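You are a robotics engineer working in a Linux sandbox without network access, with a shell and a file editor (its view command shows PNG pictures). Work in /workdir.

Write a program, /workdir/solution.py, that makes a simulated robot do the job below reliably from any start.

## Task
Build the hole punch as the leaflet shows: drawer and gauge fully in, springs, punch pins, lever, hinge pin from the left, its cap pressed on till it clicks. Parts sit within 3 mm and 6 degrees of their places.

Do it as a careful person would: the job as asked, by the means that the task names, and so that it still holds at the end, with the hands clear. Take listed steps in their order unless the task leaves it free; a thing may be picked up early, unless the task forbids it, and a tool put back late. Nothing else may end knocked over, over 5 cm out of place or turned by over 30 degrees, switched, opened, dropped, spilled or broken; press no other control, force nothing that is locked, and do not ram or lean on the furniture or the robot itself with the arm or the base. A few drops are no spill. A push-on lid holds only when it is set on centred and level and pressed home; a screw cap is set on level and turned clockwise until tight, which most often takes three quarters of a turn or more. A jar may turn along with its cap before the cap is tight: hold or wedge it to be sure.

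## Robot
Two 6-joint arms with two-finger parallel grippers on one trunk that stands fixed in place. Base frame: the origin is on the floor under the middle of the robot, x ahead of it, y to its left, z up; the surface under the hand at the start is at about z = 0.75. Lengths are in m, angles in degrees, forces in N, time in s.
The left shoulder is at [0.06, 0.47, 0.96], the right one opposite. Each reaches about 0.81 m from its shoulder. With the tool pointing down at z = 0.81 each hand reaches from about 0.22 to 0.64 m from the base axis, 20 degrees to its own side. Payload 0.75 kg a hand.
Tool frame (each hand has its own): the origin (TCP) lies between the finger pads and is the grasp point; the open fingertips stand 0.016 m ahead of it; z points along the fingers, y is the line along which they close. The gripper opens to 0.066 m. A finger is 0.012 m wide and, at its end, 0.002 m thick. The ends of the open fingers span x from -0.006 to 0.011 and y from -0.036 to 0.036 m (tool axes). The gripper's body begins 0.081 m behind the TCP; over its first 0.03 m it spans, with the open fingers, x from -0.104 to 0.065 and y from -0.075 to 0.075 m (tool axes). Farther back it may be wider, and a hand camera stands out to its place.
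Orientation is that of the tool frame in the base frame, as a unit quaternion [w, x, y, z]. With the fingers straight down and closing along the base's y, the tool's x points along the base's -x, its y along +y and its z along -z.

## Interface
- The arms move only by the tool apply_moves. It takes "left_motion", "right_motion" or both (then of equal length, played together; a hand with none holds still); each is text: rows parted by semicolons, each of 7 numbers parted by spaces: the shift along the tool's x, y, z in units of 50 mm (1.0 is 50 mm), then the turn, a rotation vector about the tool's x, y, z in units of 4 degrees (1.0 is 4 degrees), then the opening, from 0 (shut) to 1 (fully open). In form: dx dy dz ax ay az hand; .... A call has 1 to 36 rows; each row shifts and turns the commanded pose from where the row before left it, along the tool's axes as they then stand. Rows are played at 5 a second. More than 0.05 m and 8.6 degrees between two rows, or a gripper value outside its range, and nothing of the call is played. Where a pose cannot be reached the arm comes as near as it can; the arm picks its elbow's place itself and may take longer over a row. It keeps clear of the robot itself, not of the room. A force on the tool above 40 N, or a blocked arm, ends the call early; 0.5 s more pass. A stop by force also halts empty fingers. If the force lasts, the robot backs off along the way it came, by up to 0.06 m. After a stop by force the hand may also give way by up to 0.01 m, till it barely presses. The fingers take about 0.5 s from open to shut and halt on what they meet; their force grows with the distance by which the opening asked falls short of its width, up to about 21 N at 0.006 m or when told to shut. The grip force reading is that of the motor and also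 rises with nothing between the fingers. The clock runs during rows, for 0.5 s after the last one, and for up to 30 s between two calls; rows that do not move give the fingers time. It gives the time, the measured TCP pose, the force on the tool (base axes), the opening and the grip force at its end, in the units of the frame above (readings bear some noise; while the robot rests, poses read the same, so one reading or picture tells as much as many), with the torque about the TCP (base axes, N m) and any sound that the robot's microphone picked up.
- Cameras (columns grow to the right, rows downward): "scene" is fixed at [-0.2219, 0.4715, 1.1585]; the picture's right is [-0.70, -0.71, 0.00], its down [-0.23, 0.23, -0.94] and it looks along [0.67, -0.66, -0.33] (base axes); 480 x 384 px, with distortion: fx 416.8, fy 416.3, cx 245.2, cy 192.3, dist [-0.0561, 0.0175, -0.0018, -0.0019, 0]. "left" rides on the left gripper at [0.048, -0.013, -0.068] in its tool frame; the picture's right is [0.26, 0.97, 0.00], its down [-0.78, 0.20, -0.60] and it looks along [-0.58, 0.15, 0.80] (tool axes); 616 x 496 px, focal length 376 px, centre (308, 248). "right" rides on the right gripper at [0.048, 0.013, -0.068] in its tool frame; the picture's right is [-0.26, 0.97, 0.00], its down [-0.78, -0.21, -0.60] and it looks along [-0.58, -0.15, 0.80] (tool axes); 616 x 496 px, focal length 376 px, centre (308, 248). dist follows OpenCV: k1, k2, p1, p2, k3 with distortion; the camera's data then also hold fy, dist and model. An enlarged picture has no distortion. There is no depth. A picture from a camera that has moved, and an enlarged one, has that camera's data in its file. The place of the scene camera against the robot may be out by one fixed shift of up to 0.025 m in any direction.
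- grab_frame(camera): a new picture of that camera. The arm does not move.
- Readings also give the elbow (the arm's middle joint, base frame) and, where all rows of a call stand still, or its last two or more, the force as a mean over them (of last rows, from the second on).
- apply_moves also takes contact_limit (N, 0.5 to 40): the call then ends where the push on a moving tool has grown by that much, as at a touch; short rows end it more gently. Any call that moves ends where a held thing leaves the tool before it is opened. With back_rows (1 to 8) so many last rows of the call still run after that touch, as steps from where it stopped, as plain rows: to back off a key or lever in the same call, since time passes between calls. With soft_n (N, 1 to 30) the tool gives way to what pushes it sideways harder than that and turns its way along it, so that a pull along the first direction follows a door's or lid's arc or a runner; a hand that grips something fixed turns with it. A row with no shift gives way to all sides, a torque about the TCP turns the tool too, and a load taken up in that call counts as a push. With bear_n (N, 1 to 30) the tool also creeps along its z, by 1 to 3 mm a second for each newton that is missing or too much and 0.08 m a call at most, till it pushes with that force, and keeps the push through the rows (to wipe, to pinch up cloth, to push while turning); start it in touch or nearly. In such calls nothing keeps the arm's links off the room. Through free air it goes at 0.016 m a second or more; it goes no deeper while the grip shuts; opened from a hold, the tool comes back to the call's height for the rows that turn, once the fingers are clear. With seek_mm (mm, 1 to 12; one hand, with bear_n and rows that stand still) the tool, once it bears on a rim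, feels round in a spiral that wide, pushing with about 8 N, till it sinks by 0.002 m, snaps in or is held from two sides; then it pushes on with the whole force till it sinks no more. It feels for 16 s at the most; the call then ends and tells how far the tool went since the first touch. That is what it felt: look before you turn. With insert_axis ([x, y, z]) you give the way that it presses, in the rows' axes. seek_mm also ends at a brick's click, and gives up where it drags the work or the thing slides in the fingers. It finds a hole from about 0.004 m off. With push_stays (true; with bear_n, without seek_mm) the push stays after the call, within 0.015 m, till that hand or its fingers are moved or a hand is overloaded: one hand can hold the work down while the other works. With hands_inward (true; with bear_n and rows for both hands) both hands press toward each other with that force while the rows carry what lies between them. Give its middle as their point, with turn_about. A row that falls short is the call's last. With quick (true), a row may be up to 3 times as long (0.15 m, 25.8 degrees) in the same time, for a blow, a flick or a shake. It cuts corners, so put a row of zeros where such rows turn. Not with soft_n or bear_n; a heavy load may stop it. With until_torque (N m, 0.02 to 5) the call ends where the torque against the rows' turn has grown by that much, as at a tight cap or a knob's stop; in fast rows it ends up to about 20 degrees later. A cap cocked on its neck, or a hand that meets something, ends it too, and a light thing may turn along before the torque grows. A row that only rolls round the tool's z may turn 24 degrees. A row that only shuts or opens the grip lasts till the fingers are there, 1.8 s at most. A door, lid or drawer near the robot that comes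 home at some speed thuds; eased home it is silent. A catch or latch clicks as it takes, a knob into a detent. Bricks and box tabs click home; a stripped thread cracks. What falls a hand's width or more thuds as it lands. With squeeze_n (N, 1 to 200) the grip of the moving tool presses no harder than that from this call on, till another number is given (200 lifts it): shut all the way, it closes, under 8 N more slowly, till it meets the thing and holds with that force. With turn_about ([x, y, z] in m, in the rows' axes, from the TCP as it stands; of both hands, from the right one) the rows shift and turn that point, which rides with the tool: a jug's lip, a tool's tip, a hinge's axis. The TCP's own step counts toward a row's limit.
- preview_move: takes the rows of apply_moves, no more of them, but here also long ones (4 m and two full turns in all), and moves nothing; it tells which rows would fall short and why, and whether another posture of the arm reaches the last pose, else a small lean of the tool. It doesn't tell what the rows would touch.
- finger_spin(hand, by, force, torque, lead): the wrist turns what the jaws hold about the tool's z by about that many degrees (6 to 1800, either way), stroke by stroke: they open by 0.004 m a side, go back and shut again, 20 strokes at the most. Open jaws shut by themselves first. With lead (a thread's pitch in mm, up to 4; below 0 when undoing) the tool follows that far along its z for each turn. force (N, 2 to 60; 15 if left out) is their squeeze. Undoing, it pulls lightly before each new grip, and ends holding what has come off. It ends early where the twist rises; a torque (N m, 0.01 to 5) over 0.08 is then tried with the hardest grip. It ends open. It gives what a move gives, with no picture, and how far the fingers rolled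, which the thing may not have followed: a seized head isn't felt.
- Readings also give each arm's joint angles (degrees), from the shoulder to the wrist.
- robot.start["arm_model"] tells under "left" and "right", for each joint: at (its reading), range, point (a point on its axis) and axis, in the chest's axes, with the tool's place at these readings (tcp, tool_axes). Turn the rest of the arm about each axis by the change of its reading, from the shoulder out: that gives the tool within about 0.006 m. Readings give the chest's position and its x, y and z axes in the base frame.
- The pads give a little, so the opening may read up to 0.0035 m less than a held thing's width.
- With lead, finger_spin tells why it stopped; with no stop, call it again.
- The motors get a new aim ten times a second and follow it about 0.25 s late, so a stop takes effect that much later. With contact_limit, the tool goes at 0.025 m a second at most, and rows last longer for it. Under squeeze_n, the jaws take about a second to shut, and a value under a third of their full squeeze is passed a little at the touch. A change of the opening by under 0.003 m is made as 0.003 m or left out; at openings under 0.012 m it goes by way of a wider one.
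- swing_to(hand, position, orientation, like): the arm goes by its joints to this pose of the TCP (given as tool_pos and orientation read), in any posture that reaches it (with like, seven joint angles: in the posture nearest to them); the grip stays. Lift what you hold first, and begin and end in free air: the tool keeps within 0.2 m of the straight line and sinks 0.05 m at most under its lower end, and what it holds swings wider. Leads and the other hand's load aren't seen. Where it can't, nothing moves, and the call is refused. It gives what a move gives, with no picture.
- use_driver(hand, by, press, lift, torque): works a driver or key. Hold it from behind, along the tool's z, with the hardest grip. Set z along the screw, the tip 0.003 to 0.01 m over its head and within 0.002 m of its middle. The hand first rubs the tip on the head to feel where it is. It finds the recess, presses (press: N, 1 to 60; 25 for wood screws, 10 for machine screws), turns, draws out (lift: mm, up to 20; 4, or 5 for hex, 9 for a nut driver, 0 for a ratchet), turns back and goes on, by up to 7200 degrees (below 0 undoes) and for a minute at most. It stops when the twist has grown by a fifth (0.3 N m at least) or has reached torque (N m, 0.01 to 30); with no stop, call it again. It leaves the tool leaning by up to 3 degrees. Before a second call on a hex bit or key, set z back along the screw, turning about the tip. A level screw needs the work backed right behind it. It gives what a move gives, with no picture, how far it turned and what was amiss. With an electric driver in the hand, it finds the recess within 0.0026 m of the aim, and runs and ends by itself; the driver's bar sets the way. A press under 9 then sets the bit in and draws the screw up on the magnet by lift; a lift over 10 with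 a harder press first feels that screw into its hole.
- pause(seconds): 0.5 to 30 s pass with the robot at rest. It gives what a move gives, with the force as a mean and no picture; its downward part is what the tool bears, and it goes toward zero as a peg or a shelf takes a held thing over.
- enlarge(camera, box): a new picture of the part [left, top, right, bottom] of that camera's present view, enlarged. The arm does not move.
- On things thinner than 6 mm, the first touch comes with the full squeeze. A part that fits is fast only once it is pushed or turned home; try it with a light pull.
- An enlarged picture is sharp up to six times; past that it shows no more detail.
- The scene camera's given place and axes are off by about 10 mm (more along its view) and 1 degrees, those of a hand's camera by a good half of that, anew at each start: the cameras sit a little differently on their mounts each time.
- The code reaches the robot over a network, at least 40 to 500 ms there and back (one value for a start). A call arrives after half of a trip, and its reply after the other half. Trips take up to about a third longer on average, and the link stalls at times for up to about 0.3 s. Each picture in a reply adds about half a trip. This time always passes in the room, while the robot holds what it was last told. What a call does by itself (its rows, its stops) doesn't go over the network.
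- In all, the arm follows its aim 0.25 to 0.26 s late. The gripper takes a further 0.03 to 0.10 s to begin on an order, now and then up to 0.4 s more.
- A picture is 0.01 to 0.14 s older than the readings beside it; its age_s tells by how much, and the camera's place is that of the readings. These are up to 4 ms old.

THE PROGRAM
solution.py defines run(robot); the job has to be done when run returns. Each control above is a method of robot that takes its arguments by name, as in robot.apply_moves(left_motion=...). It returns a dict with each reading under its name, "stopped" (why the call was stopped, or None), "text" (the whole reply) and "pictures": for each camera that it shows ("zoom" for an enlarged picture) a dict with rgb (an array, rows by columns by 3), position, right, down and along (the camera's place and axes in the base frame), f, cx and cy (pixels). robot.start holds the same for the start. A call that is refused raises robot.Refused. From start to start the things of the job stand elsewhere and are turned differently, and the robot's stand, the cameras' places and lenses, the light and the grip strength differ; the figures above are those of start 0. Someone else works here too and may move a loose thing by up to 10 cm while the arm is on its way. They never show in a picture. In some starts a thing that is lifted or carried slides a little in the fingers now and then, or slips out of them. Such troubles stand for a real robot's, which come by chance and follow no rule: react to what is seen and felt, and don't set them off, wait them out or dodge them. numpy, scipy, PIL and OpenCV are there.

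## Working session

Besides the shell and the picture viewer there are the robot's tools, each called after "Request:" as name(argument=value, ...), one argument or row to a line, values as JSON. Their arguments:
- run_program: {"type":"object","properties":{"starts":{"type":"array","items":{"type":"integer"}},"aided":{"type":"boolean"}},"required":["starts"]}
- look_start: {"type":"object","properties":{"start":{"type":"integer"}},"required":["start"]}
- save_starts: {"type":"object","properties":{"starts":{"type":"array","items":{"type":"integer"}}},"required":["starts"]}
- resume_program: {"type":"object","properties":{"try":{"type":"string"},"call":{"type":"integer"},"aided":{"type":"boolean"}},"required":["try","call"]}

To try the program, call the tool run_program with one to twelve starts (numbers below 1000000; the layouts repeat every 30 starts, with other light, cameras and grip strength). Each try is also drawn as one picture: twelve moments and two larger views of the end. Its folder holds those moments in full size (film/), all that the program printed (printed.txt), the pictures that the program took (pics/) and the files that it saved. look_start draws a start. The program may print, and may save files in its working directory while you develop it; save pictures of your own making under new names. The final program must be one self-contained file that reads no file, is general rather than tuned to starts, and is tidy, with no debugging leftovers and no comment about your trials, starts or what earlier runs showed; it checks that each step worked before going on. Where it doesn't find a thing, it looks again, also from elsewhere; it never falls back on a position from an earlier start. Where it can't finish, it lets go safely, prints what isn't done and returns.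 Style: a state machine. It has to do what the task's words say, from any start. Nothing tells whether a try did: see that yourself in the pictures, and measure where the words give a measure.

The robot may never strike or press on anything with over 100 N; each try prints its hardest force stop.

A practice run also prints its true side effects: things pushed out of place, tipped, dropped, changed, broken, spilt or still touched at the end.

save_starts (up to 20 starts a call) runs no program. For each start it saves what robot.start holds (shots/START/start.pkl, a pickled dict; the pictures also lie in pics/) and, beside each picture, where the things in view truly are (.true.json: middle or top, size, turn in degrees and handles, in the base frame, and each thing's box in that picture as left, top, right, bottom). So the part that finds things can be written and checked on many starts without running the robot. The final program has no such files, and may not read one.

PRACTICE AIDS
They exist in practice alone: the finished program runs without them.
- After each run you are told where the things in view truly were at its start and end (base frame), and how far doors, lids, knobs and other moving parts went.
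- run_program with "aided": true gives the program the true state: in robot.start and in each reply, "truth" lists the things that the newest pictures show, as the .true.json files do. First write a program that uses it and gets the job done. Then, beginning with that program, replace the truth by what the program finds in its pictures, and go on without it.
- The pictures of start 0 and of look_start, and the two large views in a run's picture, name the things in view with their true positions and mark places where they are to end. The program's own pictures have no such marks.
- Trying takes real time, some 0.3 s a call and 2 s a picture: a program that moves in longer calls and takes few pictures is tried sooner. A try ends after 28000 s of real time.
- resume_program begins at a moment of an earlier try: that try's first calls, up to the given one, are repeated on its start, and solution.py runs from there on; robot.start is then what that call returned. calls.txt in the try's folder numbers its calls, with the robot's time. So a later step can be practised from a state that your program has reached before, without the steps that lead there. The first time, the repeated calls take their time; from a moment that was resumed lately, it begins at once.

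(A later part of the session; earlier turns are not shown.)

```bash
cd /workdir; cat runs/017_start0/out.txt | cut -c1-230
```

```text
[11] fingers right True [ 0.15  4.48 -7.44 -0.02  0.37 -0.16]
[12] board right True
[14] L1 right z1.0 board:0.94/379(1.5,0.4d) base:0.71/182(0.3,0.2d)
[16] L2 right z1.0 board:0.90/485(0.8,0.3d) base:0.59/219(0.1,0.2d)
[18] L3 right z1.0 board:0.91/467(0.9,0.6d) base:0.76/154(0.1,0.1d)
[20] L4 right z1.0 board:0.85/490(1.2,0.1d)
[22] L5 right z1.0 board:0.88/490(0.9,0.3d) base:0.80/230(0.2,0.1d)
[22] find hinge pin [  60.76 -209.79   12.13] [ -0.87  -0.9  -88.26] cpu 4
[22] find cap [ 114.9  -270.49   11.6 ] [ 0.4  -0.39 91.02] cpu 4
[22] find drawer [  -1.56 -245.61   -0.15] [   0.07    1.07 -132.3 ] cpu 18
[22] find right pin [116.85 -52.99  34.45] [ 0.12 -0.    0.2 ] cpu 19
[22] find left pin [ 133.07 -126.98   34.13] [-0.05  0.06 -0.05] cpu 21
[30] fingers left True [-0.62  1.4   3.78  0.05  0.23  0.28]
[31] board left True
[33] L6 left z1.0 board:0.91/349(0.6,0.2d) base:0.76/135(0.3,0.1d)
[35] L7 left z1.0 board:0.89/397(0.5,0.4d) base:0.74/148(0.3,0.0d)
[37] L8 left z1.0 board:0.87/454(1.9,0.5d) base:0.82/109(0.4,0.0d)
[39] L9 left z1.0 board:0.91/490(1.1,0.3d) base:0.77/230(0.2,0.1d)
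[39] find lever [ 98.43 274.53  19.14] [ 0.69 -0.83  0.31] cpu 24
[39] find gauge [-82.27 307.08  -0.13] [ -0.01   0.32 -89.96] cpu 33
[39] find right spring [116.41  91.96  -0.08] [-0.24  0.45  0.18] cpu 35
[39] find left spring [104.02 176.14  -0.1 ] [-0.33  0.29  0.19] cpu 45
[40] STATE survey cpu 45
[40] plans drawer [('right', 12, 19), ('right', 20, 20)]
[42] L10 right z1.0 board:1.00/119(2.2,0.1d) drawer:0.94/205(3.0,0.5d)
[43] L11 right z1.0 board:1.00/122(0.2,0.0d) drawer:0.95/205(0.2,0.0d)
[45] L12 right z1.0 board:1.00/109(0.4,0.0d) drawer:0.95/247(0.1,0.1d)
[55] L13 right z1.0 board:1.00/81(0.4,0.0d) drawer:0.87/284(0.4,0.6d)
[55] picked drawer right 12 gap 29.7 slip [-0.11  0.21 -0.4   0.58 -0.09 -0.02]
[59] L14 right z1.0 board:0.60/97(2.2,0.3d) base:0.76/411(0.7,0.1d) drawer:0.86/279(0.7,0.6d)
[60] L15 right z2.2 board:0.55/21(0.1,0.0d) base:0.73/311(0.1,0.1d) drawer:0.81/341(0.5,0.5d)
[60]    look short 130.7 aside [1.11 1.29] rot [-0.59 -0.25  0.13] F [ 4.4  3.7 -2.7] sd [0.33 0.23 0.31 0.34 0.22 0.15] base [-0.15 -0.02]
[64] L16 right z2.2 board:0.53/6!(0.0,0.0d) base:0.72/303(0.3,0.1d) drawer:0.79/324(0.1,0.0d)
[64]    look short 120.9 aside [ 1.56 -0.36] rot [ 0.12  0.06 -0.02] F [ 0.9  0.9 -0.2] sd [0.33 0.22 0.29 0.25 0.21 0.16] base [-0.15 -0.01]
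[66]      creep 121.0 [-1.1  -0.08] [ 0.2  0.6 -0.7]
[67]      creep 121.1 [-0.8  -0.07] [ 0.1 -0.1 -1.1]
[68] L17 right z2.2 board:0.48/7!(0.0,0.0d) base:0.74/299(0.1,0.1d) drawer:0.79/324(0.0,0.0d)
[68]    look short 120.8 aside [ 0.7  -0.26] rot [ 0.02 -0.21 -0.01] F [ 0.1 -0.1 -1.1] sd [0.29 0.2  0.26 0.21 0.2  0.15] base [-0.15 -0.01]
[69]      creep 121.4 [-1.09 -0.51] [-0.8 -1.2 -0.3]
[70]      creep 121.8 [-0.35 -0.9 ] [ 1.  -0.3 -1.5]
[71]      creep 121.6 [-0.09 -0.63] [ 3.4  2.7 -0.7]
[71]    line_up short 121.6 aside [-0.09 -0.63] rot [ 0.09 -0.41  0.09] F [ 3.4  2.7 -0.7]
[72]      creep 121.2 [-0.47  0.08] [-1.8 -1.  -0.6]
[73]      creep 120.9 [-0.49  0.23] [ 0.2 -1.1 -1. ]
[74]      creep 120.5 [-0.14 -0.02] [ 0.6 -0.6 -1.6]
[75]      creep 120.2 [-0.04  0.09] [-0.3  0.5 -0.4]
[76]      creep 120.2 [-0.6   0.29] [-4.8 -4.3  0.7]
[77]      creep 120.0 [-1.08  0.26] [-3.1 -2.2 -0.1]
[78]      creep 119.5 [-1.32  0.2 ] [-1.4 -1.2  0.7]
[79]      creep 118.6 [-0.66  0.08] [-0.2  0.   0. ]
[80]      creep 116.9 [-0.62  0.21] [ 4.   4.2 -1.5]
[81] L18 right z2.2 base:0.73/304(0.4,0.0d) drawer:0.84/232(0.0,0.0d)
[81]    look short 116.0 aside [0.52 0.04] rot [-0.07 -0.49 -0.25] F [ 4.   4.2 -1.5] sd [0.31 0.21 0.26 0.21 0.2  0.21] base [-0.02 -0.06]
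[82]    slide_to short 92.7 aside [-0.84  1.75] rot [-0.47  0.3  -0.04] F [-3.8 -4.5 -0.2]
[83] L19 right z2.2 board:0.58/22(0.6,0.0d) base:0.77/431(0.6,0.3d) drawer:0.85/148(0.8,1.1d)
[83]    look short 91.5 aside [0.97 0.94] rot [-1.34 -0.15  0.45] F [-3.8 -4.5 -0.2] sd [3.01 0.34 0.61 0.64 0.71 0.31] base [-0.03 -0.13]
[86] L20 right z1.0 board:0.92/301(0.5,0.2d) base:0.82/490(0.2,0.2d) drawer:0.94/150(1.2,0.9d)
[87] L21 right z1.0 board:0.92/313(0.1,0.0d) base:0.82/490(0.1,0.1d) drawer:0.94/154(0.1,0.4d)
[87] drawer [-91.44  -0.48  -3.17] [ 0.41 -0.88 -0.14]
[87] STATE drawer cpu 48
[88] plans gauge [('left', 20, 14), ('left', 12, 18), ('left', 28, 20), ('left', 36, 26)]
[90] L22 left z1.0 board:0.90/234(1.5,0.3d) base:0.78/431(0.3,0.1d) gauge:0.91/43(0.9,0.1d)
[91] L23 left z1.0 board:0.89/238(0.1,0.0d) base:0.78/439(0.1,0.0d) gauge:0.88/44(0.1,0.0d)
[93] L24 left z1.0 board:0.92/212(0.2,0.1d) base:0.77/369(0.3,0.0d) gauge:0.81/58(0.1,0.0d)
[101] L25 left z1.0 board:0.91/105(0.4,0.1d) base:0.81/127(0.1,0.0d) gauge:0.76/134(0.5,0.6d)
[101] picked gauge left 20 gap 10.200000000000001 slip [-0.05  0.47 -0.49  0.5   0.34 -0.1 ]
[103] L26 left z1.0 board:0.87/100(1.1,0.1d) base:0.79/140(0.3,0.1d) gauge:0.90/130(0.2,0.3d)
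[104] L27 left z2.1 board:0.53/16(0.1,0.0d) base:0.78/85(0.1,0.1d) gauge:0.81/122(0.3,0.3d)
[104]    look short 111.1 aside [-0.01 -2.79] rot [ 0.21  0.6  -0.12] F [-3.3  5.1 -1.1] sd [0.84 0.26 0.56 0.37 0.58 0.21] base [ 0.17 -0.01]
[106]      creep 102.0 [0.02 0.27] [-2.   1.   0.3]
[107] L28 left z2.1 board:0.62/76(0.2,0.1d) base:0.82/45(2.6,2.5d) gauge:0.81/120(0.1,0.1d)
[107]    look short 100.9 aside [ 6.47 -0.44] rot [0.78 0.25 1.96] F [-2.   1.   0.3] sd [0.93 0.4  0.56 0.32 0.54 0.95] base [-2.08  1.26]
[109]      creep 103.1 [ 0.01 -0.24] [-1.6  3.4 -2.1]
[110]      creep 101.9 [0.4  0.51] [-2.2  0.9 -0.2]
[111] L29 left z2.1 board:0.63/59(0.1,0.1d) base:0.81/55(2.1,2.1d) gauge:0.80/121(0.0,0.0d)
[111]    look short 101.9 aside [0.33 0.08] rot [-1.02 -0.16 -2.01] F [-2.2  0.9 -0.2] sd [0.98 0.37 0.57 0.3  0.53 0.86] base [-3.13 -0.55]
[113]      creep 101.0 [0.6  0.42] [ 1.8 -2.7 -1.3]
[114]      creep 101.8 [-0.63  0.31] [-1.8  0.8 -1.5]
[114]    line_up short 101.8 aside [-0.63  0.31] rot [-0.05 -0.18  0.01] F [-1.8  0.8 -1.5]
[115]      creep 101.1 [-0.11  0.66] [-0.7 -0.2 -0.6]
[116]      creep 100.8 [-0.06  0.54] [-1.5  1.3 -0.6]
[117]      creep 100.8 [-0.77  0.11] [-3.2  4.8 -0.9]
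[118]      creep 100.6 [ 0.21 -0.  ] [ 0.2  0.8 -0.6]
[119]      creep 100.1 [0.52 0.19] [ 1.6 -0.8 -0.1]
[120]      creep 99.9 [0.98 0.68] [-1.7  0.6 -1.7]
[121]      creep 99.8 [0.78 0.78] [-0.7  1.2 -2.1]
[122]      creep 99.8 [0.83 0.56] [ 0.8 -1.6 -2.2]
[123]      creep 99.8 [0.56 0.48] [-0.1 -1.3 -1.7]
[124]      creep 100.7 [-1.15 -0.8 ] [-3.1  3.4  0.7]
[125]      creep 99.6 [ 0.18 -0.19] [ 0.6 -0.4 -1.5]
[126]      creep 99.3 [0.44 0.22] [ 1.2  0.5 -0.9]
[127]      creep 99.4 [-0.28  0.48] [-0.8  1.6 -0.4]
[128]      creep 100.1 [-1.01  0.1 ] [-3.8  3.3 -0.3]
[129]      creep 100.2 [-1.67 -0.38] [-1.7  2.7 -1. ]
[130]      creep 100.2 [-0.7  -0.47] [ 1.4 -0.8 -0.6]
[131] L30 left z2.1 board:0.60/81(0.2,0.0d) base:0.75/53(0.2,0.1d) gauge:0.92/105(0.0,0.0d)
[131]    look short 99.6 aside [ 0.71 -0.98] rot [ 0.15 -0.04  1.03] F [ 1.4 -0.8 -0.6] sd [0.93 0.32 0.57 0.29 0.52 0.72] base [-3.19 -0.74]
[133]      creep 101.7 [-0.33  0.1 ] [-1.7  2.1 -0.9]
[134] L31 left z2.1 board:0.61/75(0.1,0.0d) base:0.80/53(0.1,0.0d) gauge:0.82/119(0.1,0.0d)
[134]    look short 101.3 aside [ 1.25 -0.16] rot [0.03 0.07 0.34] F [-1.7  2.1 -0.9] sd [0.86 0.36 0.53 0.28 0.5  0.61] base [-3.17 -0.84]
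[135]      creep 101.4 [-0.78  1.26] [-3.2  3.9  0.1]
[136]      creep 101.9 [-0.45  0.63] [-1.   0.7 -1.2]
[137] L32 left z2.1 board:0.61/76(0.3,0.0d) base:0.65/52(0.2,0.2d) gauge:0.82/120(0.0,0.0d)
[137]    look short 101.3 aside [0.98 0.29] rot [0.13 0.12 0.22] F [-1.   0.7 -1.2] sd [0.81 0.37 0.51 0.26 0.49 0.56] base [-3.37 -0.93]
[138]      creep 102.2 [-1.01  0.95] [-0.7  1.7 -0.4]
[139]      creep 101.6 [-0.37  1.55] [ 3.  -2.2 -0.1]
[140]      creep 102.4 [-1.6   0.85] [-0.8  1.4 -1.4]
[140]    line_up short 102.4 aside [-1.6   0.85] rot [0.64 0.39 0.64] F [-0.8  1.4 -1.4]
[141]      creep 102.4 [-2.04  0.83] [-2.3  2.  -0.4]
[142]      creep 102.8 [-1.76  0.82] [-2.8  2.8 -1.1]
[143]      creep 102.5 [-1.26  0.91] [-1.7  1.4 -1.6]
[144]      creep 102.1 [-1.65  1.01] [-2.7  1.5  0.9]
[145]      creep 101.5 [-0.5   1.74] [ 0.4  0.2 -0.8]
[146]      creep 102.3 [-1.51  1.43] [-1.6  2.1 -1.6]
[147]      creep 102.2 [-1.6  1.5] [-2.2  3.3 -0.5]
[148]      creep 102.3 [-2.    1.38] [-1.2  1.  -0.9]
[149]      creep 103.1 [-1.84  0.89] [-3.5  2.8 -1. ]
[150]      creep 103.9 [-1.98  0.66] [-0.7  1.5 -0.9]
[151]      creep 103.3 [0.03 0.49] [ 1.1 -0.8 -1.9]
[152]      creep 102.7 [0.04 1.35] [ 0.   0.4 -1.2]
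[153]      creep 102.3 [-0.2   1.66] [-1.8  2.  -0.8]
[154]      creep 102.1 [-0.4   1.56] [ 1.5 -1.9 -1.7]
[155]      creep 102.5 [-0.83  0.97] [-2.6  3.7 -1. ]
[156]      creep 102.3 [-0.65  0.8 ] [-0.7  1.  -0.9]
[157] L33 left z2.1 board:0.60/78(0.1,0.0d) base:0.83/39(0.8,0.1d) gauge:0.78/119(0.0,0.0d)
[157]    look short 100.8 aside [0.91 0.68] rot [1.29 1.61 1.08] F [-0.7  1.  -0.9] sd [0.88 0.65 0.54 0.26 0.48 0.58] base [-3.29 -0.25]
[160]      creep 101.9 [-1.2   0.61] [-1.5  1.3 -0.5]
[161] L34 left z2.1 board:0.61/68(0.1,0.0d) base:0.80/54(0.3,0.2d) gauge:0.81/118(0.1,0.0d)
[161]    look short 101.6 aside [0.35 0.07] rot [ 0.47 -0.05  0.49] F [-1.5  1.3 -0.5] sd [0.82 0.3  0.51 0.26 0.48 0.52] base [-3.33 -0.48]
[162]      creep 102.1 [-1.09  0.98] [-1.6  2.5 -0.7]
[164]      creep 102.8 [0.49 0.47] [-0.7  0.3 -1.9]
[164]    line_up short 102.8 aside [0.49 0.47] rot [0.11 0.2  0.29] F [-0.7  0.3 -1.9]
[165]      creep 102.3 [0.45 0.65] [-2.9  2.4 -1.1]
[166]      creep 103.0 [-0.03  0.39] [-2.1  3.7 -2.2]
[167]      creep 101.7 [-0.19  0.96] [ 0.9 -0.1 -0.7]
[168]      creep 100.5 [0.92 1.1 ] [ 2.8 -4.1 -0.5]
[169]      creep 100.8 [ 0.19 -0.04] [-2.   1.5  0.1]
[170]      creep 99.8 [1.13 0.91] [-0.3 -0.4 -0.5]
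[171]      creep 99.3 [0.99 1.22] [-1.   1.3 -1.7]
[172]      creep 99.1 [0.89 1.22] [-1.1  0.5 -1.1]
[173]      creep 99.1 [0.88 1.02] [-0.6  1.7 -1.5]
[174]      creep 100.4 [-0.07  0.19] [-3.7  4.3 -0.6]
[175]      creep 99.4 [0.69 0.55] [-3.3  3.1  0. ]
[176]      creep 99.2 [0.71 0.99] [-1.3  0.9 -1.2]
[177]      creep 99.1 [0.71 0.95] [-1.4  0.7 -0.7]
[178]      creep 99.2 [0.51 1.06] [-0.5  0.6 -1.1]
[179]      creep 99.6 [0.18 0.33] [-3.2  3.8 -1. ]
[180]      creep 100.0 [-0.49  0.38] [-2.3  2.6 -1. ]
[181] L35 left z2.1 board:0.59/77(0.6,0.1d) base:0.61/52(0.3,0.1d) gauge:0.90/102(0.0,0.0d)
[181]    look short 99.4 aside [ 0.57 -0.32] rot [0.64 1.23 0.45] F [-2.3  2.6 -1. ] sd [0.84 0.32 0.52 0.26 0.47 0.54] base [-3.27 -0.25]
[181] Traceback (most recent call last):
  File "solution.py", line 1781, in run
    try: go(robot)
         ~~^^^^^^^
  File "solution.py", line 1794, in go
    H.pick(n,seat.kind,p);F=Fitting(H,n,seat,p);F.approach();F.pass_mouth(seat.mouths[0]);F.slide_to(seat.let_go);F.look();H.let_go(n,p,'base');H.inspect(p.hand,n)
                                                             ~~~~~~~~~~~~^^^^^^^^^^^^^^^^
  File "solution.py", line 1716, in pass_mouth
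    raise Trouble(f"the {self.name} does not go in")
<run_path>.Trouble: the gauge does not go in
```

```bash
cd /workdir; ls; wc -l src/*; cat mk.sh; cat src/a_geometry.py src/b_shape.py
```

```text
an10.py
an11.py
an12.py
an13.py
an2.py
an3.py
an4.py
an5.py
an6.py
an7.py
an8.py
an9.py
ba0.py
cams0.pkl
cams6.pkl
dev.py
e1.py
e10.py
e2.py
e3.py
e4.py
e5.py
e6.py
e7.py
e8.py
e9.py
f1.py
f10.py
f2.py
f3.py
f4.py
f5.py
f6.py
f7.py
f8.py
f9.py
fit1.pkl
fit2.pkl
fit3.pkl
fit4.pkl
lib0.py
lib1.py
mk.sh
mont.py
pics
pm.py
pm2.py
runs
s1.py
s2.py
s3.py
shots
show.py
solution.py
src
start0
t_job.py
t_survey.py
tab.py
tab.txt
tab2.py
v1.py
v2.py
views.py
z_debug.py
  123 src/a_geometry.py
  156 src/b_shape.py
  181 src/c_models.py
  251 src/d_vision.py
   68 src/e_kinematics.py
   99 src/f_belief.py
  167 src/g_arm.py
  168 src/h_scene.py
  118 src/i_routes.py
  137 src/j_finder.py
   85 src/k_plans.py
  169 src/l_handling.py
 1722 total
#!/bin/bash
cd /workdir; cat src/[a-y]_*.py "$@" > solution.py; python3 -c "exec(open('/workdir/solution.py').read())"
"""Builds the hole punch with two arms, guided by the hand cameras.

Every thing is described by a small solid model. Its edges are fitted to the pictures, which gives
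the pose of the cameras over the parts board and the pose of each part, lying or held.
Poses are 4 x 4 matrices in metres; the models are written in millimetres.
"""
import functools
import itertools

import cv2
import numpy as np
from scipy.spatial import ConvexHull
from scipy.spatial.transform import Rotation

MM = 0.001
DEG = np.pi / 180
X, Y, Z = np.eye(3)
HANDS = ("left", "right")


# ---------------------------------------------------------------- geometry

def unit(v):
    v = np.asarray(v, float)
    return v / (np.linalg.norm(v, axis=-1, keepdims=True) + 1e-12)


def skew(v):
    return np.array([[0, -v[2], v[1]], [v[2], 0, -v[0]], [-v[1], v[0], 0]])


def turn(vector):
    """Rotation matrix of a rotation vector."""
    angle = np.sqrt(np.dot(vector, vector))
    k = skew(vector)
    if angle < 1e-9:
        return np.eye(3) + k
    return np.eye(3) + np.sin(angle) / angle * k + (1 - np.cos(angle)) / angle ** 2 * k @ k


def turn_vector(rotation):
    return cv2.Rodrigues(np.ascontiguousarray(rotation))[0].ravel() if np.trace(rotation) < 2.99 else 0.5 * np.array(
        [rotation[2, 1] - rotation[1, 2], rotation[0, 2] - rotation[2, 0], rotation[1, 0] - rotation[0, 1]])


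def turn_onto(a, b):
    """The shortest rotation that takes direction a to direction b."""
    axis = np.cross(a, b)
    return turn(unit(axis) * np.arctan2(np.linalg.norm(axis), np.dot(a, b)))


def pose(position=(0, 0, 0), rotation=None):
    m = np.eye(4)
    m[:3, 3] = position
    if rotation is not None:
        m[:3, :3] = rotation
    return m


def at(x=0.0, y=0.0, z=0.0, yaw=0.0):
    """A pose from millimetres and a turn about z in degrees."""
    return pose(np.array([x, y, z]) * MM, turn(Z * yaw * DEG))


def inverse(m):
    return pose(-m[:3, :3].T @ m[:3, 3], m[:3, :3].T)


def moved(m, shift):
    return pose(m[:3, 3] + shift, m[:3, :3])


def apply(m, points):
    return np.asarray(points) @ m[:3, :3].T + m[:3, 3]


def stepped(m, step):
    """The pose after a shift and a turn along its own axes."""
    return m @ pose(step[:3], turn(step[3:]))


def turned_about(m, point, rotation):
    return pose(point + rotation @ (m[:3, 3] - point), rotation @ m[:3, :3])


def difference(a, b):
    """The step, along the axes of a, that leads from a to b."""
    d = inverse(a) @ b
    return np.r_[d[:3, 3], turn_vector(d[:3, :3])]


def between(a, b, share):
    return stepped(a, difference(a, b) * share)


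def spread(shift_mm, turn_deg, frame=None):
    """Covariance of a pose's step, from errors along the axes of a frame given relative to that pose."""
    sigma = np.r_[np.ones(3) * shift_mm * MM, np.ones(3) * turn_deg * DEG]
    lever = np.eye(6) if frame is None else lever_of(frame)
    return lever @ np.diag(sigma ** 2) @ lever.T


def lever_of(frame):
    """Turns a small step along a frame's own axes into the same motion along the outer axes."""
    lever = np.zeros((6, 6))
    lever[:3, :3] = lever[3:, 3:] = frame[:3, :3]
    lever[:3, 3:] = skew(frame[:3, 3]) @ frame[:3, :3]
    return lever


def size_of(step):
    """Millimetres and degrees of a step."""
    return np.linalg.norm(step[:3]) / MM, np.linalg.norm(step[3:]) / DEG


def yaw_of(direction):
    return np.arctan2(direction[1], direction[0]) / DEG


def angle_between(a, b):
    return np.arccos(np.clip(np.dot(unit(a), unit(b)), -1, 1)) / DEG


# ---------------------------------------------------------------- solid models

def circle(radius, centre=(0, 0), sides=24, phase=0.5):
    angles = (np.arange(sides) + phase) * 2 * np.pi / sides
    return np.c_[np.cos(angles), np.sin(angles)] * radius + centre


def octagon(across_flats):
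    return circle(across_flats / 2 / np.cos(np.pi / 8), sides=8)


def rectangle(a, b):
    return np.array([[a[0], b[0]], [a[1], b[0]], [a[1], b[1]], [a[0], b[1]]], float)


def layer(outline, level, axis=2):
    """A flat outline placed at a level along an axis."""
    return np.insert(np.asarray(outline, float), axis, level, axis=1)


class Shape:
    """A union of convex solids with lines drawn on them; knows which of its edges a camera sees."""

    def __init__(self):
        self.corners = np.zeros((0, 3))
        self.solids, self.pieces, self.lines = [], [], []
        self.sketches = {}

    def _add_corners(self, points):
        first = len(self.corners)
        self.corners = np.vstack([self.corners, np.asarray(points, float) * MM])
        return first

    def solid(self, points, bevel=0.0, edges=True, creases=True):
        first = self._add_corners(points)
        hull = ConvexHull(self.corners[first:])
        planes = hull.equations
        self.pieces.append(hull.points)
        self.solids.append(planes[np.unique(planes.round(5), axis=0, return_index=True)[1]])
        for face, others in enumerate(hull.neighbors if edges else []):
            for k, other in enumerate(others):
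                bend = planes[face, :3] @ planes[other, :3]
                if other > face and bend < 0.9999:
                    i, j = np.delete(hull.simplices[face], k) + first
                    crease = creases and bend < 0.9
                    self.lines.append((i, j, planes[face, :3], planes[other, :3], bevel * MM * (bend < 0.9), crease, False))
        return self

    def prism(self, outline, span, axis=2, **options):
        return self.solid(np.vstack([layer(outline, level, axis) for level in span]), **options)

    def box(self, x, y, z, **options):
        return self.prism(rectangle(sorted(x), sorted(y)), z, **options)

    def lathe(self, profile, centre=(0, 0), axis=2, sides=24, **options):
        """A convex round solid from pairs of level and radius."""
        return self.solid(np.vstack([layer(circle(r, centre, sides), level, axis) for level, r in profile]), **options)

    def draw(self, outline, level, axis=2, facing=1):
        """A closed line on a face, such as the mouth of a hole."""
        first, count = self._add_corners(layer(outline, level, axis)), len(outline)
        normal = np.eye(3)[axis] * facing
        self.lines += [(first + k, first + (k + 1) % count, normal, normal, 0.0, True, True) for k in range(count)]
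        return self

    def add(self, other):
        first = self._add_corners(other.corners / MM)
        self.solids += other.solids
        self.pieces += other.pieces
        self.lines += [(line[0] + first, line[1] + first) + line[2:] for line in other.lines]
        return self

    def finish(self, spacing=0.5):
        """Samples the edges and drops those that lie within the body or on a flat seam."""
        self.planes = np.vstack(self.solids)
        self.first_plane = np.cumsum([0] + [len(s) for s in self.solids[:-1]])
        self.spacing = spacing * MM
        self.middle = (self.corners.min(0) + self.corners.max(0)) / 2
        self.radius = np.linalg.norm(self.corners - self.middle, axis=1).max()
        i, j, n1, n2, bevel, crease, drawn = (np.array(column) for column in zip(*self.lines))
        run = self.corners[j] - self.corners[i]
        counts = np.maximum(1, np.round(np.linalg.norm(run, axis=1) / self.spacing)).astype(int)
        line = np.repeat(np.arange(len(i)), counts)
        share = np.concatenate([(np.arange(n) + 0.5) / n for n in counts])
        point = self.corners[i][line] + run[line] * share[:, None]
        n1, n2, bevel, crease, drawn = n1[line], n2[line], bevel[line], crease[line], drawn[line]
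        cosine = (n1 * n2).sum(1, keepdims=True)
        along1, along2 = unit(n1 * cosine - n2), unit(n2 * cosine - n1)
        open1 = self.distance(point + (n1 * 0.05 + along1 * 0.1) * MM) > 0
        open2 = self.distance(point + (n2 * 0.05 + along2 * 0.1) * MM) > 0
        free = self.distance(point + unit(n1 + n2) * 0.1 * MM) > 0
        convex = open1 & open2 & free
        hollow = (open1 ^ open2) & ~free & crease & ~drawn
        n1, n2 = (np.where((hollow & open2)[:, None], -n1, n1), np.where((hollow & open1)[:, None], -n2, n2))
        keep = convex | hollow | (drawn & free)
        self.line, self.share, self.ends = line[keep], share[keep], np.c_[i, j]
        self.point, self.tangent, self.n1, self.n2 = point[keep], unit(run)[line][keep], n1[keep], n2[keep]
        self.bevel, self.crease, self.flat = (bevel * convex)[keep], crease[keep], (hollow | drawn)[keep]
        self.rank = (np.arange(len(self.point)) * 0.6180339887) % 1
        self.feelers = point[np.unique(np.round(point / (4 * MM)), axis=0, return_index=True)[1]]
        return self

    def distance(self, points):
        """About how far the points are from the body; below zero inside it."""
        heights = points @ self.planes[:, :3].T + self.planes[:, 3]
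        return np.maximum.reduceat(heights, self.first_plane, axis=1).min(1)

    def hides(self, eye, points, swell=0.0):
        """Tells for each point whether the body lies between it and the eye."""
        start = (self.planes[:, :3] @ eye + self.planes[:, 3] - swell).astype(np.float32)
        rate = ((points - eye) @ self.planes[:, :3].T).astype(np.float32)
        rate[np.abs(rate) < 1e-9] = 1e-9
        crossing = -start / rate
        enter = np.maximum.reduceat(np.where(rate < 0, crossing, 0), self.first_plane, axis=1)
        leave = np.minimum.reduceat(np.where(rate > 0, crossing, 1), self.first_plane, axis=1)
        return (enter < leave).any(1)

    def edges_facing(self, eye):
        """Indices and places of the edge samples that face the eye, and which of them are outlines."""
        sight = unit(eye - self.point)
        front1, front2 = (self.n1 * sight).sum(1), (self.n2 * sight).sum(1)
        outline = (front1 * front2 < 0) & ~self.flat
        index = np.flatnonzero(outline | (self.crease & (front1 > 0.08) & (front2 > 0.08)))
        middle = unit(self.n1[index] + self.n2[index])
        side = unit(np.cross(self.tangent[index], sight[index]))
        side *= np.sign((side * middle).sum(1))[:, None]
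        outward = np.where(outline[index, None], side, middle)
        inset = middle / (middle * self.n1[index]).sum(1, keepdims=True)
        place = self.point[index] + self.bevel[index, None] * (outward - inset)
        return index, place, self.point[index] + middle * 0.15 * MM, outline[index]



    def sketch(self, eye):
        """A few edge points, with their directions, as they show from about that side."""
        key = tuple(np.round(unit(eye - self.middle) * 5).astype(int))
        if key not in self.sketches:
            index, points, probes, outline = self.edges_facing(eye)
            length = np.linalg.norm(np.cross(self.tangent[index], unit(eye - points)), axis=1) * (0.3 + 0.7 * outline)
            order = np.argsort(self.rank[index] / (length + 1e-6))[:600]
            order = order[~self.hides(eye, probes[order])][:int(np.clip(self.radius / MM, 40, 150))]
            self.sketches[key] = points[order], self.tangent[index[order]]
        return self.sketches[key]

    def gap_to(self, other, relative, within=0.03):
        """The least distance to another shape, whose pose is given in this one's frame."""
        gap = within
        for a, b, m in ((self, other, relative), (other, self, inverse(relative))):
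            if np.linalg.norm(apply(m, b.middle) - a.middle) < a.radius + b.radius + within:
                points = apply(m, b.feelers)
                points = points[((points > a.corners.min(0) - within) & (points < a.corners.max(0) + within)).all(1)]
                if len(points):
                    gap = min(gap, a.distance(points).min())
        return gap
```

```bash
cd /workdir; cat src/c_models.py
```

```text
# ---------------------------------------------------------------- the things of the job

def make_board():
    s = Shape().box((-120, 160), (-345, 345), (-12, 0), bevel=0.6)
    s.box((152, 160), (-345, 345), (0, 15.5), bevel=0.6)
    s.box((-75, 75), (-85, 85), (0, 0.6))
    s.box((101, 123), (-195, -105), (0, 17.7), bevel=0.6)
    s.box((108, 122), (-290, -266), (0, 6), bevel=0.6)
    s.box((1, 83), (253.5, 296.5), (0, 8), bevel=0.6)
    for y in (125, 175):
        s.draw(circle(3.6, (112, -y), 12), 17.7)
        s.lathe([(0, 3.5), (6, 3.5)], (105, y), sides=16)
    for y in (-303, -223):
        s.box((50, 70), (y - 4, y + 4), (0, 9.8), bevel=0.5)
        for x in (54, 63):
            s.box((x, x + 3), (y - 4, y + 4), (9.8, 12.8), bevel=0.5)
    return s.finish(1.0)


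def make_base():
    s = Shape().box((-58, 58), (-61, 61), (1, 3.5), bevel=0.3).box((-58, 58), (-62, 62), (3.5, 20), bevel=1.5)
    for k in (-1, 1):
        s.box((3, 36), (k * 24, k * 46), (24, 41), bevel=0.8).box((25, 36), (k * 24, k * 46), (20, 25), bevel=0.8)
        s.lathe([(41, 8.9), (44.7, 8.9)], (14, k * 35)).draw(circle(7.2, (14, k * 35)), 44.71)
        s.box((29, 58), (k * 52, k * 56), (20, 87), bevel=0.8).box((29, 58), (k * 45, k * 52), (61, 67), bevel=0.8)
        for x in ((29, 33.5), (54.5, 58)):
            s.box(x, (k * 45, k * 52), (67, 72.7), bevel=0.8)
        s.draw(circle(3.2, (44, 78), 16), k * 56, 1, k).draw(circle(3.2, (44, 78), 16), k * 52, 1, -k)
    s.draw(rectangle((-2, 30), (5, 16.2)), -62, 1, -1).draw(rectangle((-40, -28), (8.4, 16.2)), 62, 1, 1)
    return s.finish()


def make_drawer():
    s = Shape().box((0, 120), (-15.35, 15.35), (0, 10.5), bevel=0.8).draw(rectangle((2, 118), (-13.35, 13.35)), 10.5)
    return s.box((-2.5, 0), (-18, 18), (0, 15), bevel=0.8).box((-16.5, -2.5), (-7, 7), (0, 17.8), bevel=1.5).finish()


def make_gauge():
    return Shape().box((0, 100), (-5.65, 5.65), (0, 7.3), bevel=0.6).box((-12, 0), (-9.2, 9.2), (0, 22.7), bevel=1.5).finish()


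def make_spring():
    return Shape().lathe([(0, 6.35), (17.4, 6.35)], bevel=0.7).draw(circle(4.7), 17.4).finish()


def make_pin():
    return Shape().lathe([(0, 7), (7, 7)]).lathe([(-34.5, 3), (0, 3)]).finish()


def make_lever():
    s = Shape().lathe([(-51.5, 6.8), (51.5, 6.8)], axis=1).box((-9.8, 9.8), (-51.5, 51.5), (-10.8, -5.3), bevel=0.6)
    wings = [(x, k * y) for x, y in ((-9, 44.1), (-43, 44.1), (-53.6, 25.3)) for k in (-1, 1)]
    corner = circle(8.7, (-91, 16.6), 16, 0)[4:9]
    handle = np.vstack([corner, corner * [1, -1], [(-52, 25.3), (-52, -25.3)]])
    s.prism(wings, (-10.8, -7), bevel=0.6).prism(handle, (-10.8, -7), bevel=0.6)
    for k in (-1, 1):
        s.box((-91.5, -4), (k * 21, k * 24), (-7, 0), bevel=0.6).draw(circle(2.9, sides=16), k * 51.5, 1, k)
    return s.finish()


def make_hinge_pin():
    s = Shape().lathe([(-11.8, 5.4), (-11, 6.2), (0, 6.2)], axis=0)
    return s.lathe([(0, 2.5), (122, 2.5), (124.5, 1.2)], axis=0, creases=False).draw(circle(1.2, sides=8), 124.5, 0).finish()


def make_cap():
    return Shape().lathe([(-14.3, 6.2), (0, 6.2)], axis=0).draw(circle(3.2, sides=8), 0, 0).finish()


def make_leaflet():
    return Shape().prism([(172, -12), (385, 255), (400, 255), (400, -12)], (-260, 260), axis=1).finish(8)


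@functools.lru_cache(maxsize=200)
def make_fingers(gap_mm, whole_hand=False):
    """The fingers in the tool's frame; the whole hand has the gripper's body and the camera as well."""
    s = Shape()
    for k in (-1, 1):
        def sides(z):
            return k * (gap_mm / 2 + 0.08 + 0.0974 * (16 - z)), k * (gap_mm / 2 + 1.8 + 0.4365 * (16 - z))

        s.solid([(x, y, z) for z in (16, -38) for x in (-0.9 - 0.357 * (16 - z), 9.1 + 0.193 * (16 - z)) for y in sides(z)])
        s.lines = [line for line in s.lines if s.corners[list(line[:2]), 2].max() > 0 or whole_hand]
        knee = [(19.5, -38), (12.5, -39)] + list(circle(8.5, (18, -48.84), 16)[[2, 1, 0, 15, 14, 13, 12]])
        s.solid([(x, y, z) for x, z in knee for y in (sides(z)[0], sides(-38)[1])], edges=whole_hand)
        s.box((-20, 20), (k * (gap_mm / 2 + 7), sides(-38)[1]), (-81, -38 if whole_hand else -57), edges=whole_hand)
    if whole_hand:
        s.box((-30, 45), (-75, 75), (-190, -81)).box((-104, 65), (-45, 45), (-150, -81)).box((32, 64), (-30, 30), (-81, -60))
    return s.finish(3 if whole_hand else 0.5)


BOARD, BASE, LEAFLET = make_board(), make_base(), make_leaflet()
TABLE = Shape().box((-400, 600), (-800, 800), (-40, -12)).finish(100)


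class Grip:
    """A way to hold a part: the point between the fingertips, the closing line and the way of the fingers."""
    PINCH = np.array([4, 0, 12]) * MM

    def __init__(self, point, closing, approach, width, leans, cost=0.0, for_fitting=True):
        self.point, self.closing, self.approach = np.array(point) * MM, unit(closing), unit(approach)
        self.width, self.leans, self.cost, self.for_fitting = width * MM, leans, cost, for_fitting

    def tool(self, lean):
        """The tool's pose in the part's frame, leaning toward its camera by so many degrees."""
        axes = np.c_[np.cross(self.closing, self.approach), self.closing, self.approach] @ turn(Y * -lean * DEG)
        return pose(self.point - axes @ self.PINCH, axes)


class Kind:
    """A sort of part: its shape, the ways it can lie and the ways it can be held. Round ones have an axis."""

    def __init__(self, shape, weight_centre, undersides, grips, axis=None):
        self.shape, self.grips, self.axis = shape, grips, axis
        self.centre = np.array(weight_centre) * MM
        self.rests = [self._resting(unit(down)) for down in undersides]
        self.long = shape.radius > 0.04

    def _resting(self, down):
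        """The pose in which the part lies on that side, its weight's centre over the origin."""
        planes = ConvexHull(self.shape.corners).equations
        depth = -(planes[:, :3] @ self.centre + planes[:, 3])
        face = np.argmax(planes[:, :3] @ down / depth)
        normal = planes[face, :3]
        rotation = turn(X * np.pi) @ turn_onto(normal, Z) if normal[2] > 0.5 else turn_onto(normal, -Z)
        return pose(Z * depth[face] - rotation @ self.centre, rotation)

    def spins(self):
        """The turns about its axis that leave a part looking the same."""
        return [np.eye(4)] if self.axis is None else [pose(rotation=turn(self.axis * a * DEG)) for a in range(0, 360, 15)]

    def levelled(self, place):
        """The same pose of a round part, spun so that its y lies level."""
        side = np.cross(Z, place[:3, :3] @ (Z if self.axis is None else self.axis))
        if self.axis is None or np.linalg.norm(side) < 0.2:
            return place
        local = place[:3, :3].T @ unit(side)
        return place @ pose(rotation=turn(self.axis * np.arctan2(np.cross(Y, local) @ self.axis, local @ Y)))


def both_ways(point, closing, approach, width, leans, **options):
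    return [Grip(point, closing * k, approach, width, leans, **options) for k in (1, -1)]


USUAL_LEANS, ANY_LEAN = (20, 28, 12, 36), (0, 15, -15, 30)
DRAWER = Kind(make_drawer(), (48, 0, 4), [-Z, Z, Y, -Y],
              [Grip((72, 0, 7.5), Y, -Z, 30.7, USUAL_LEANS)] + both_ways((50, 0, 7.5), Y, -Z, 30.7, ANY_LEAN, for_fitting=False))
GAUGE = Kind(make_gauge(), (25, 0, 7), [-Z, Y, -Y],
             [Grip((64, 0, 6.8), Y, -Z, 11.3, USUAL_LEANS)] + both_ways((28, 0, 6.8), Y, -Z, 11.3, ANY_LEAN, for_fitting=False))
SPRING = Kind(make_spring(), (0, 0, 9), [-Z, X], [Grip((0, 0, 11.5), Y, -Z, 13, USUAL_LEANS + (5, -45, -52))], axis=Z)
PIN = Kind(make_pin(), (0, 0, -7), [-Z, X, Z], [Grip((0, 0, 3), Y, -Z, 14, USUAL_LEANS + (5, -15, -30, -45, -52))], axis=Z)
LEVER = Kind(make_lever(), (-25, 0, -6), [-Z], both_ways((0, 0, 1.5), X, -Z, 13.6, USUAL_LEANS + (0,)))
HINGE_PIN = Kind(make_hinge_pin(), (30, 0, 0), [-Z],
                 [Grip((-7, 0, -1), Y, -Z, 12, USUAL_LEANS)] + both_ways((30, 0, 0), Y, -Z, 5, ANY_LEAN, for_fitting=False), axis=X)
CAP = Kind(make_cap(), (-7, 0, 0), [-Z, X, -X], [Grip((-9, 0, 0.5), Y, -Z, 12, USUAL_LEANS)], axis=X)


class Seat:
    """A part's place on the base and its way in. Distances are millimetres short of the place."""

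    def __init__(self, kind, place, way, tip, mouths, let_go):
        self.kind, self.pose, self.way, self.tip = kind, place, way, np.array(tip) * MM
        self.mouths, self.let_go = np.array(mouths) * MM, let_go * MM

    def short(self, distance):
        return moved(self.pose, -self.way * distance)


SEATS = {
    "drawer": Seat(DRAWER, at(14, -62, 5.4, 90), Y, (120, 0, 5), [120], 88),
    "gauge": Seat(GAUGE, at(-34, 62, 8.6, -90), -Y, (100, 0, 3.6), [100], 77),
    "left spring": Seat(SPRING, at(14, 35, 41), -Z, (0, 0, 0), [3.7], 0.3),
    "right spring": Seat(SPRING, at(14, -35, 41), -Z, (0, 0, 0), [3.7], 0.3),
    "left pin": Seat(PIN, at(14, 35, 59), -Z, (0, 0, -34.5), [34.5, 16.5], 2),
    "right pin": Seat(PIN, at(14, -35, 59), -Z, (0, 0, -34.5), [34.5, 16.5], 2),
    "lever": Seat(LEVER, at(44, 0, 78), -Z, (0, 0, -10), [19.8, 5.5], 0.3),
    "hinge pin": Seat(HINGE_PIN, at(44, 56, 78, -90), -Y, (124.5, 0, 0), [124.5, 120, 16.5], 1),
    "cap": Seat(CAP, at(44, -56.5, 78, 90), Y, (0, 0, 0), [12], 0),
}
```

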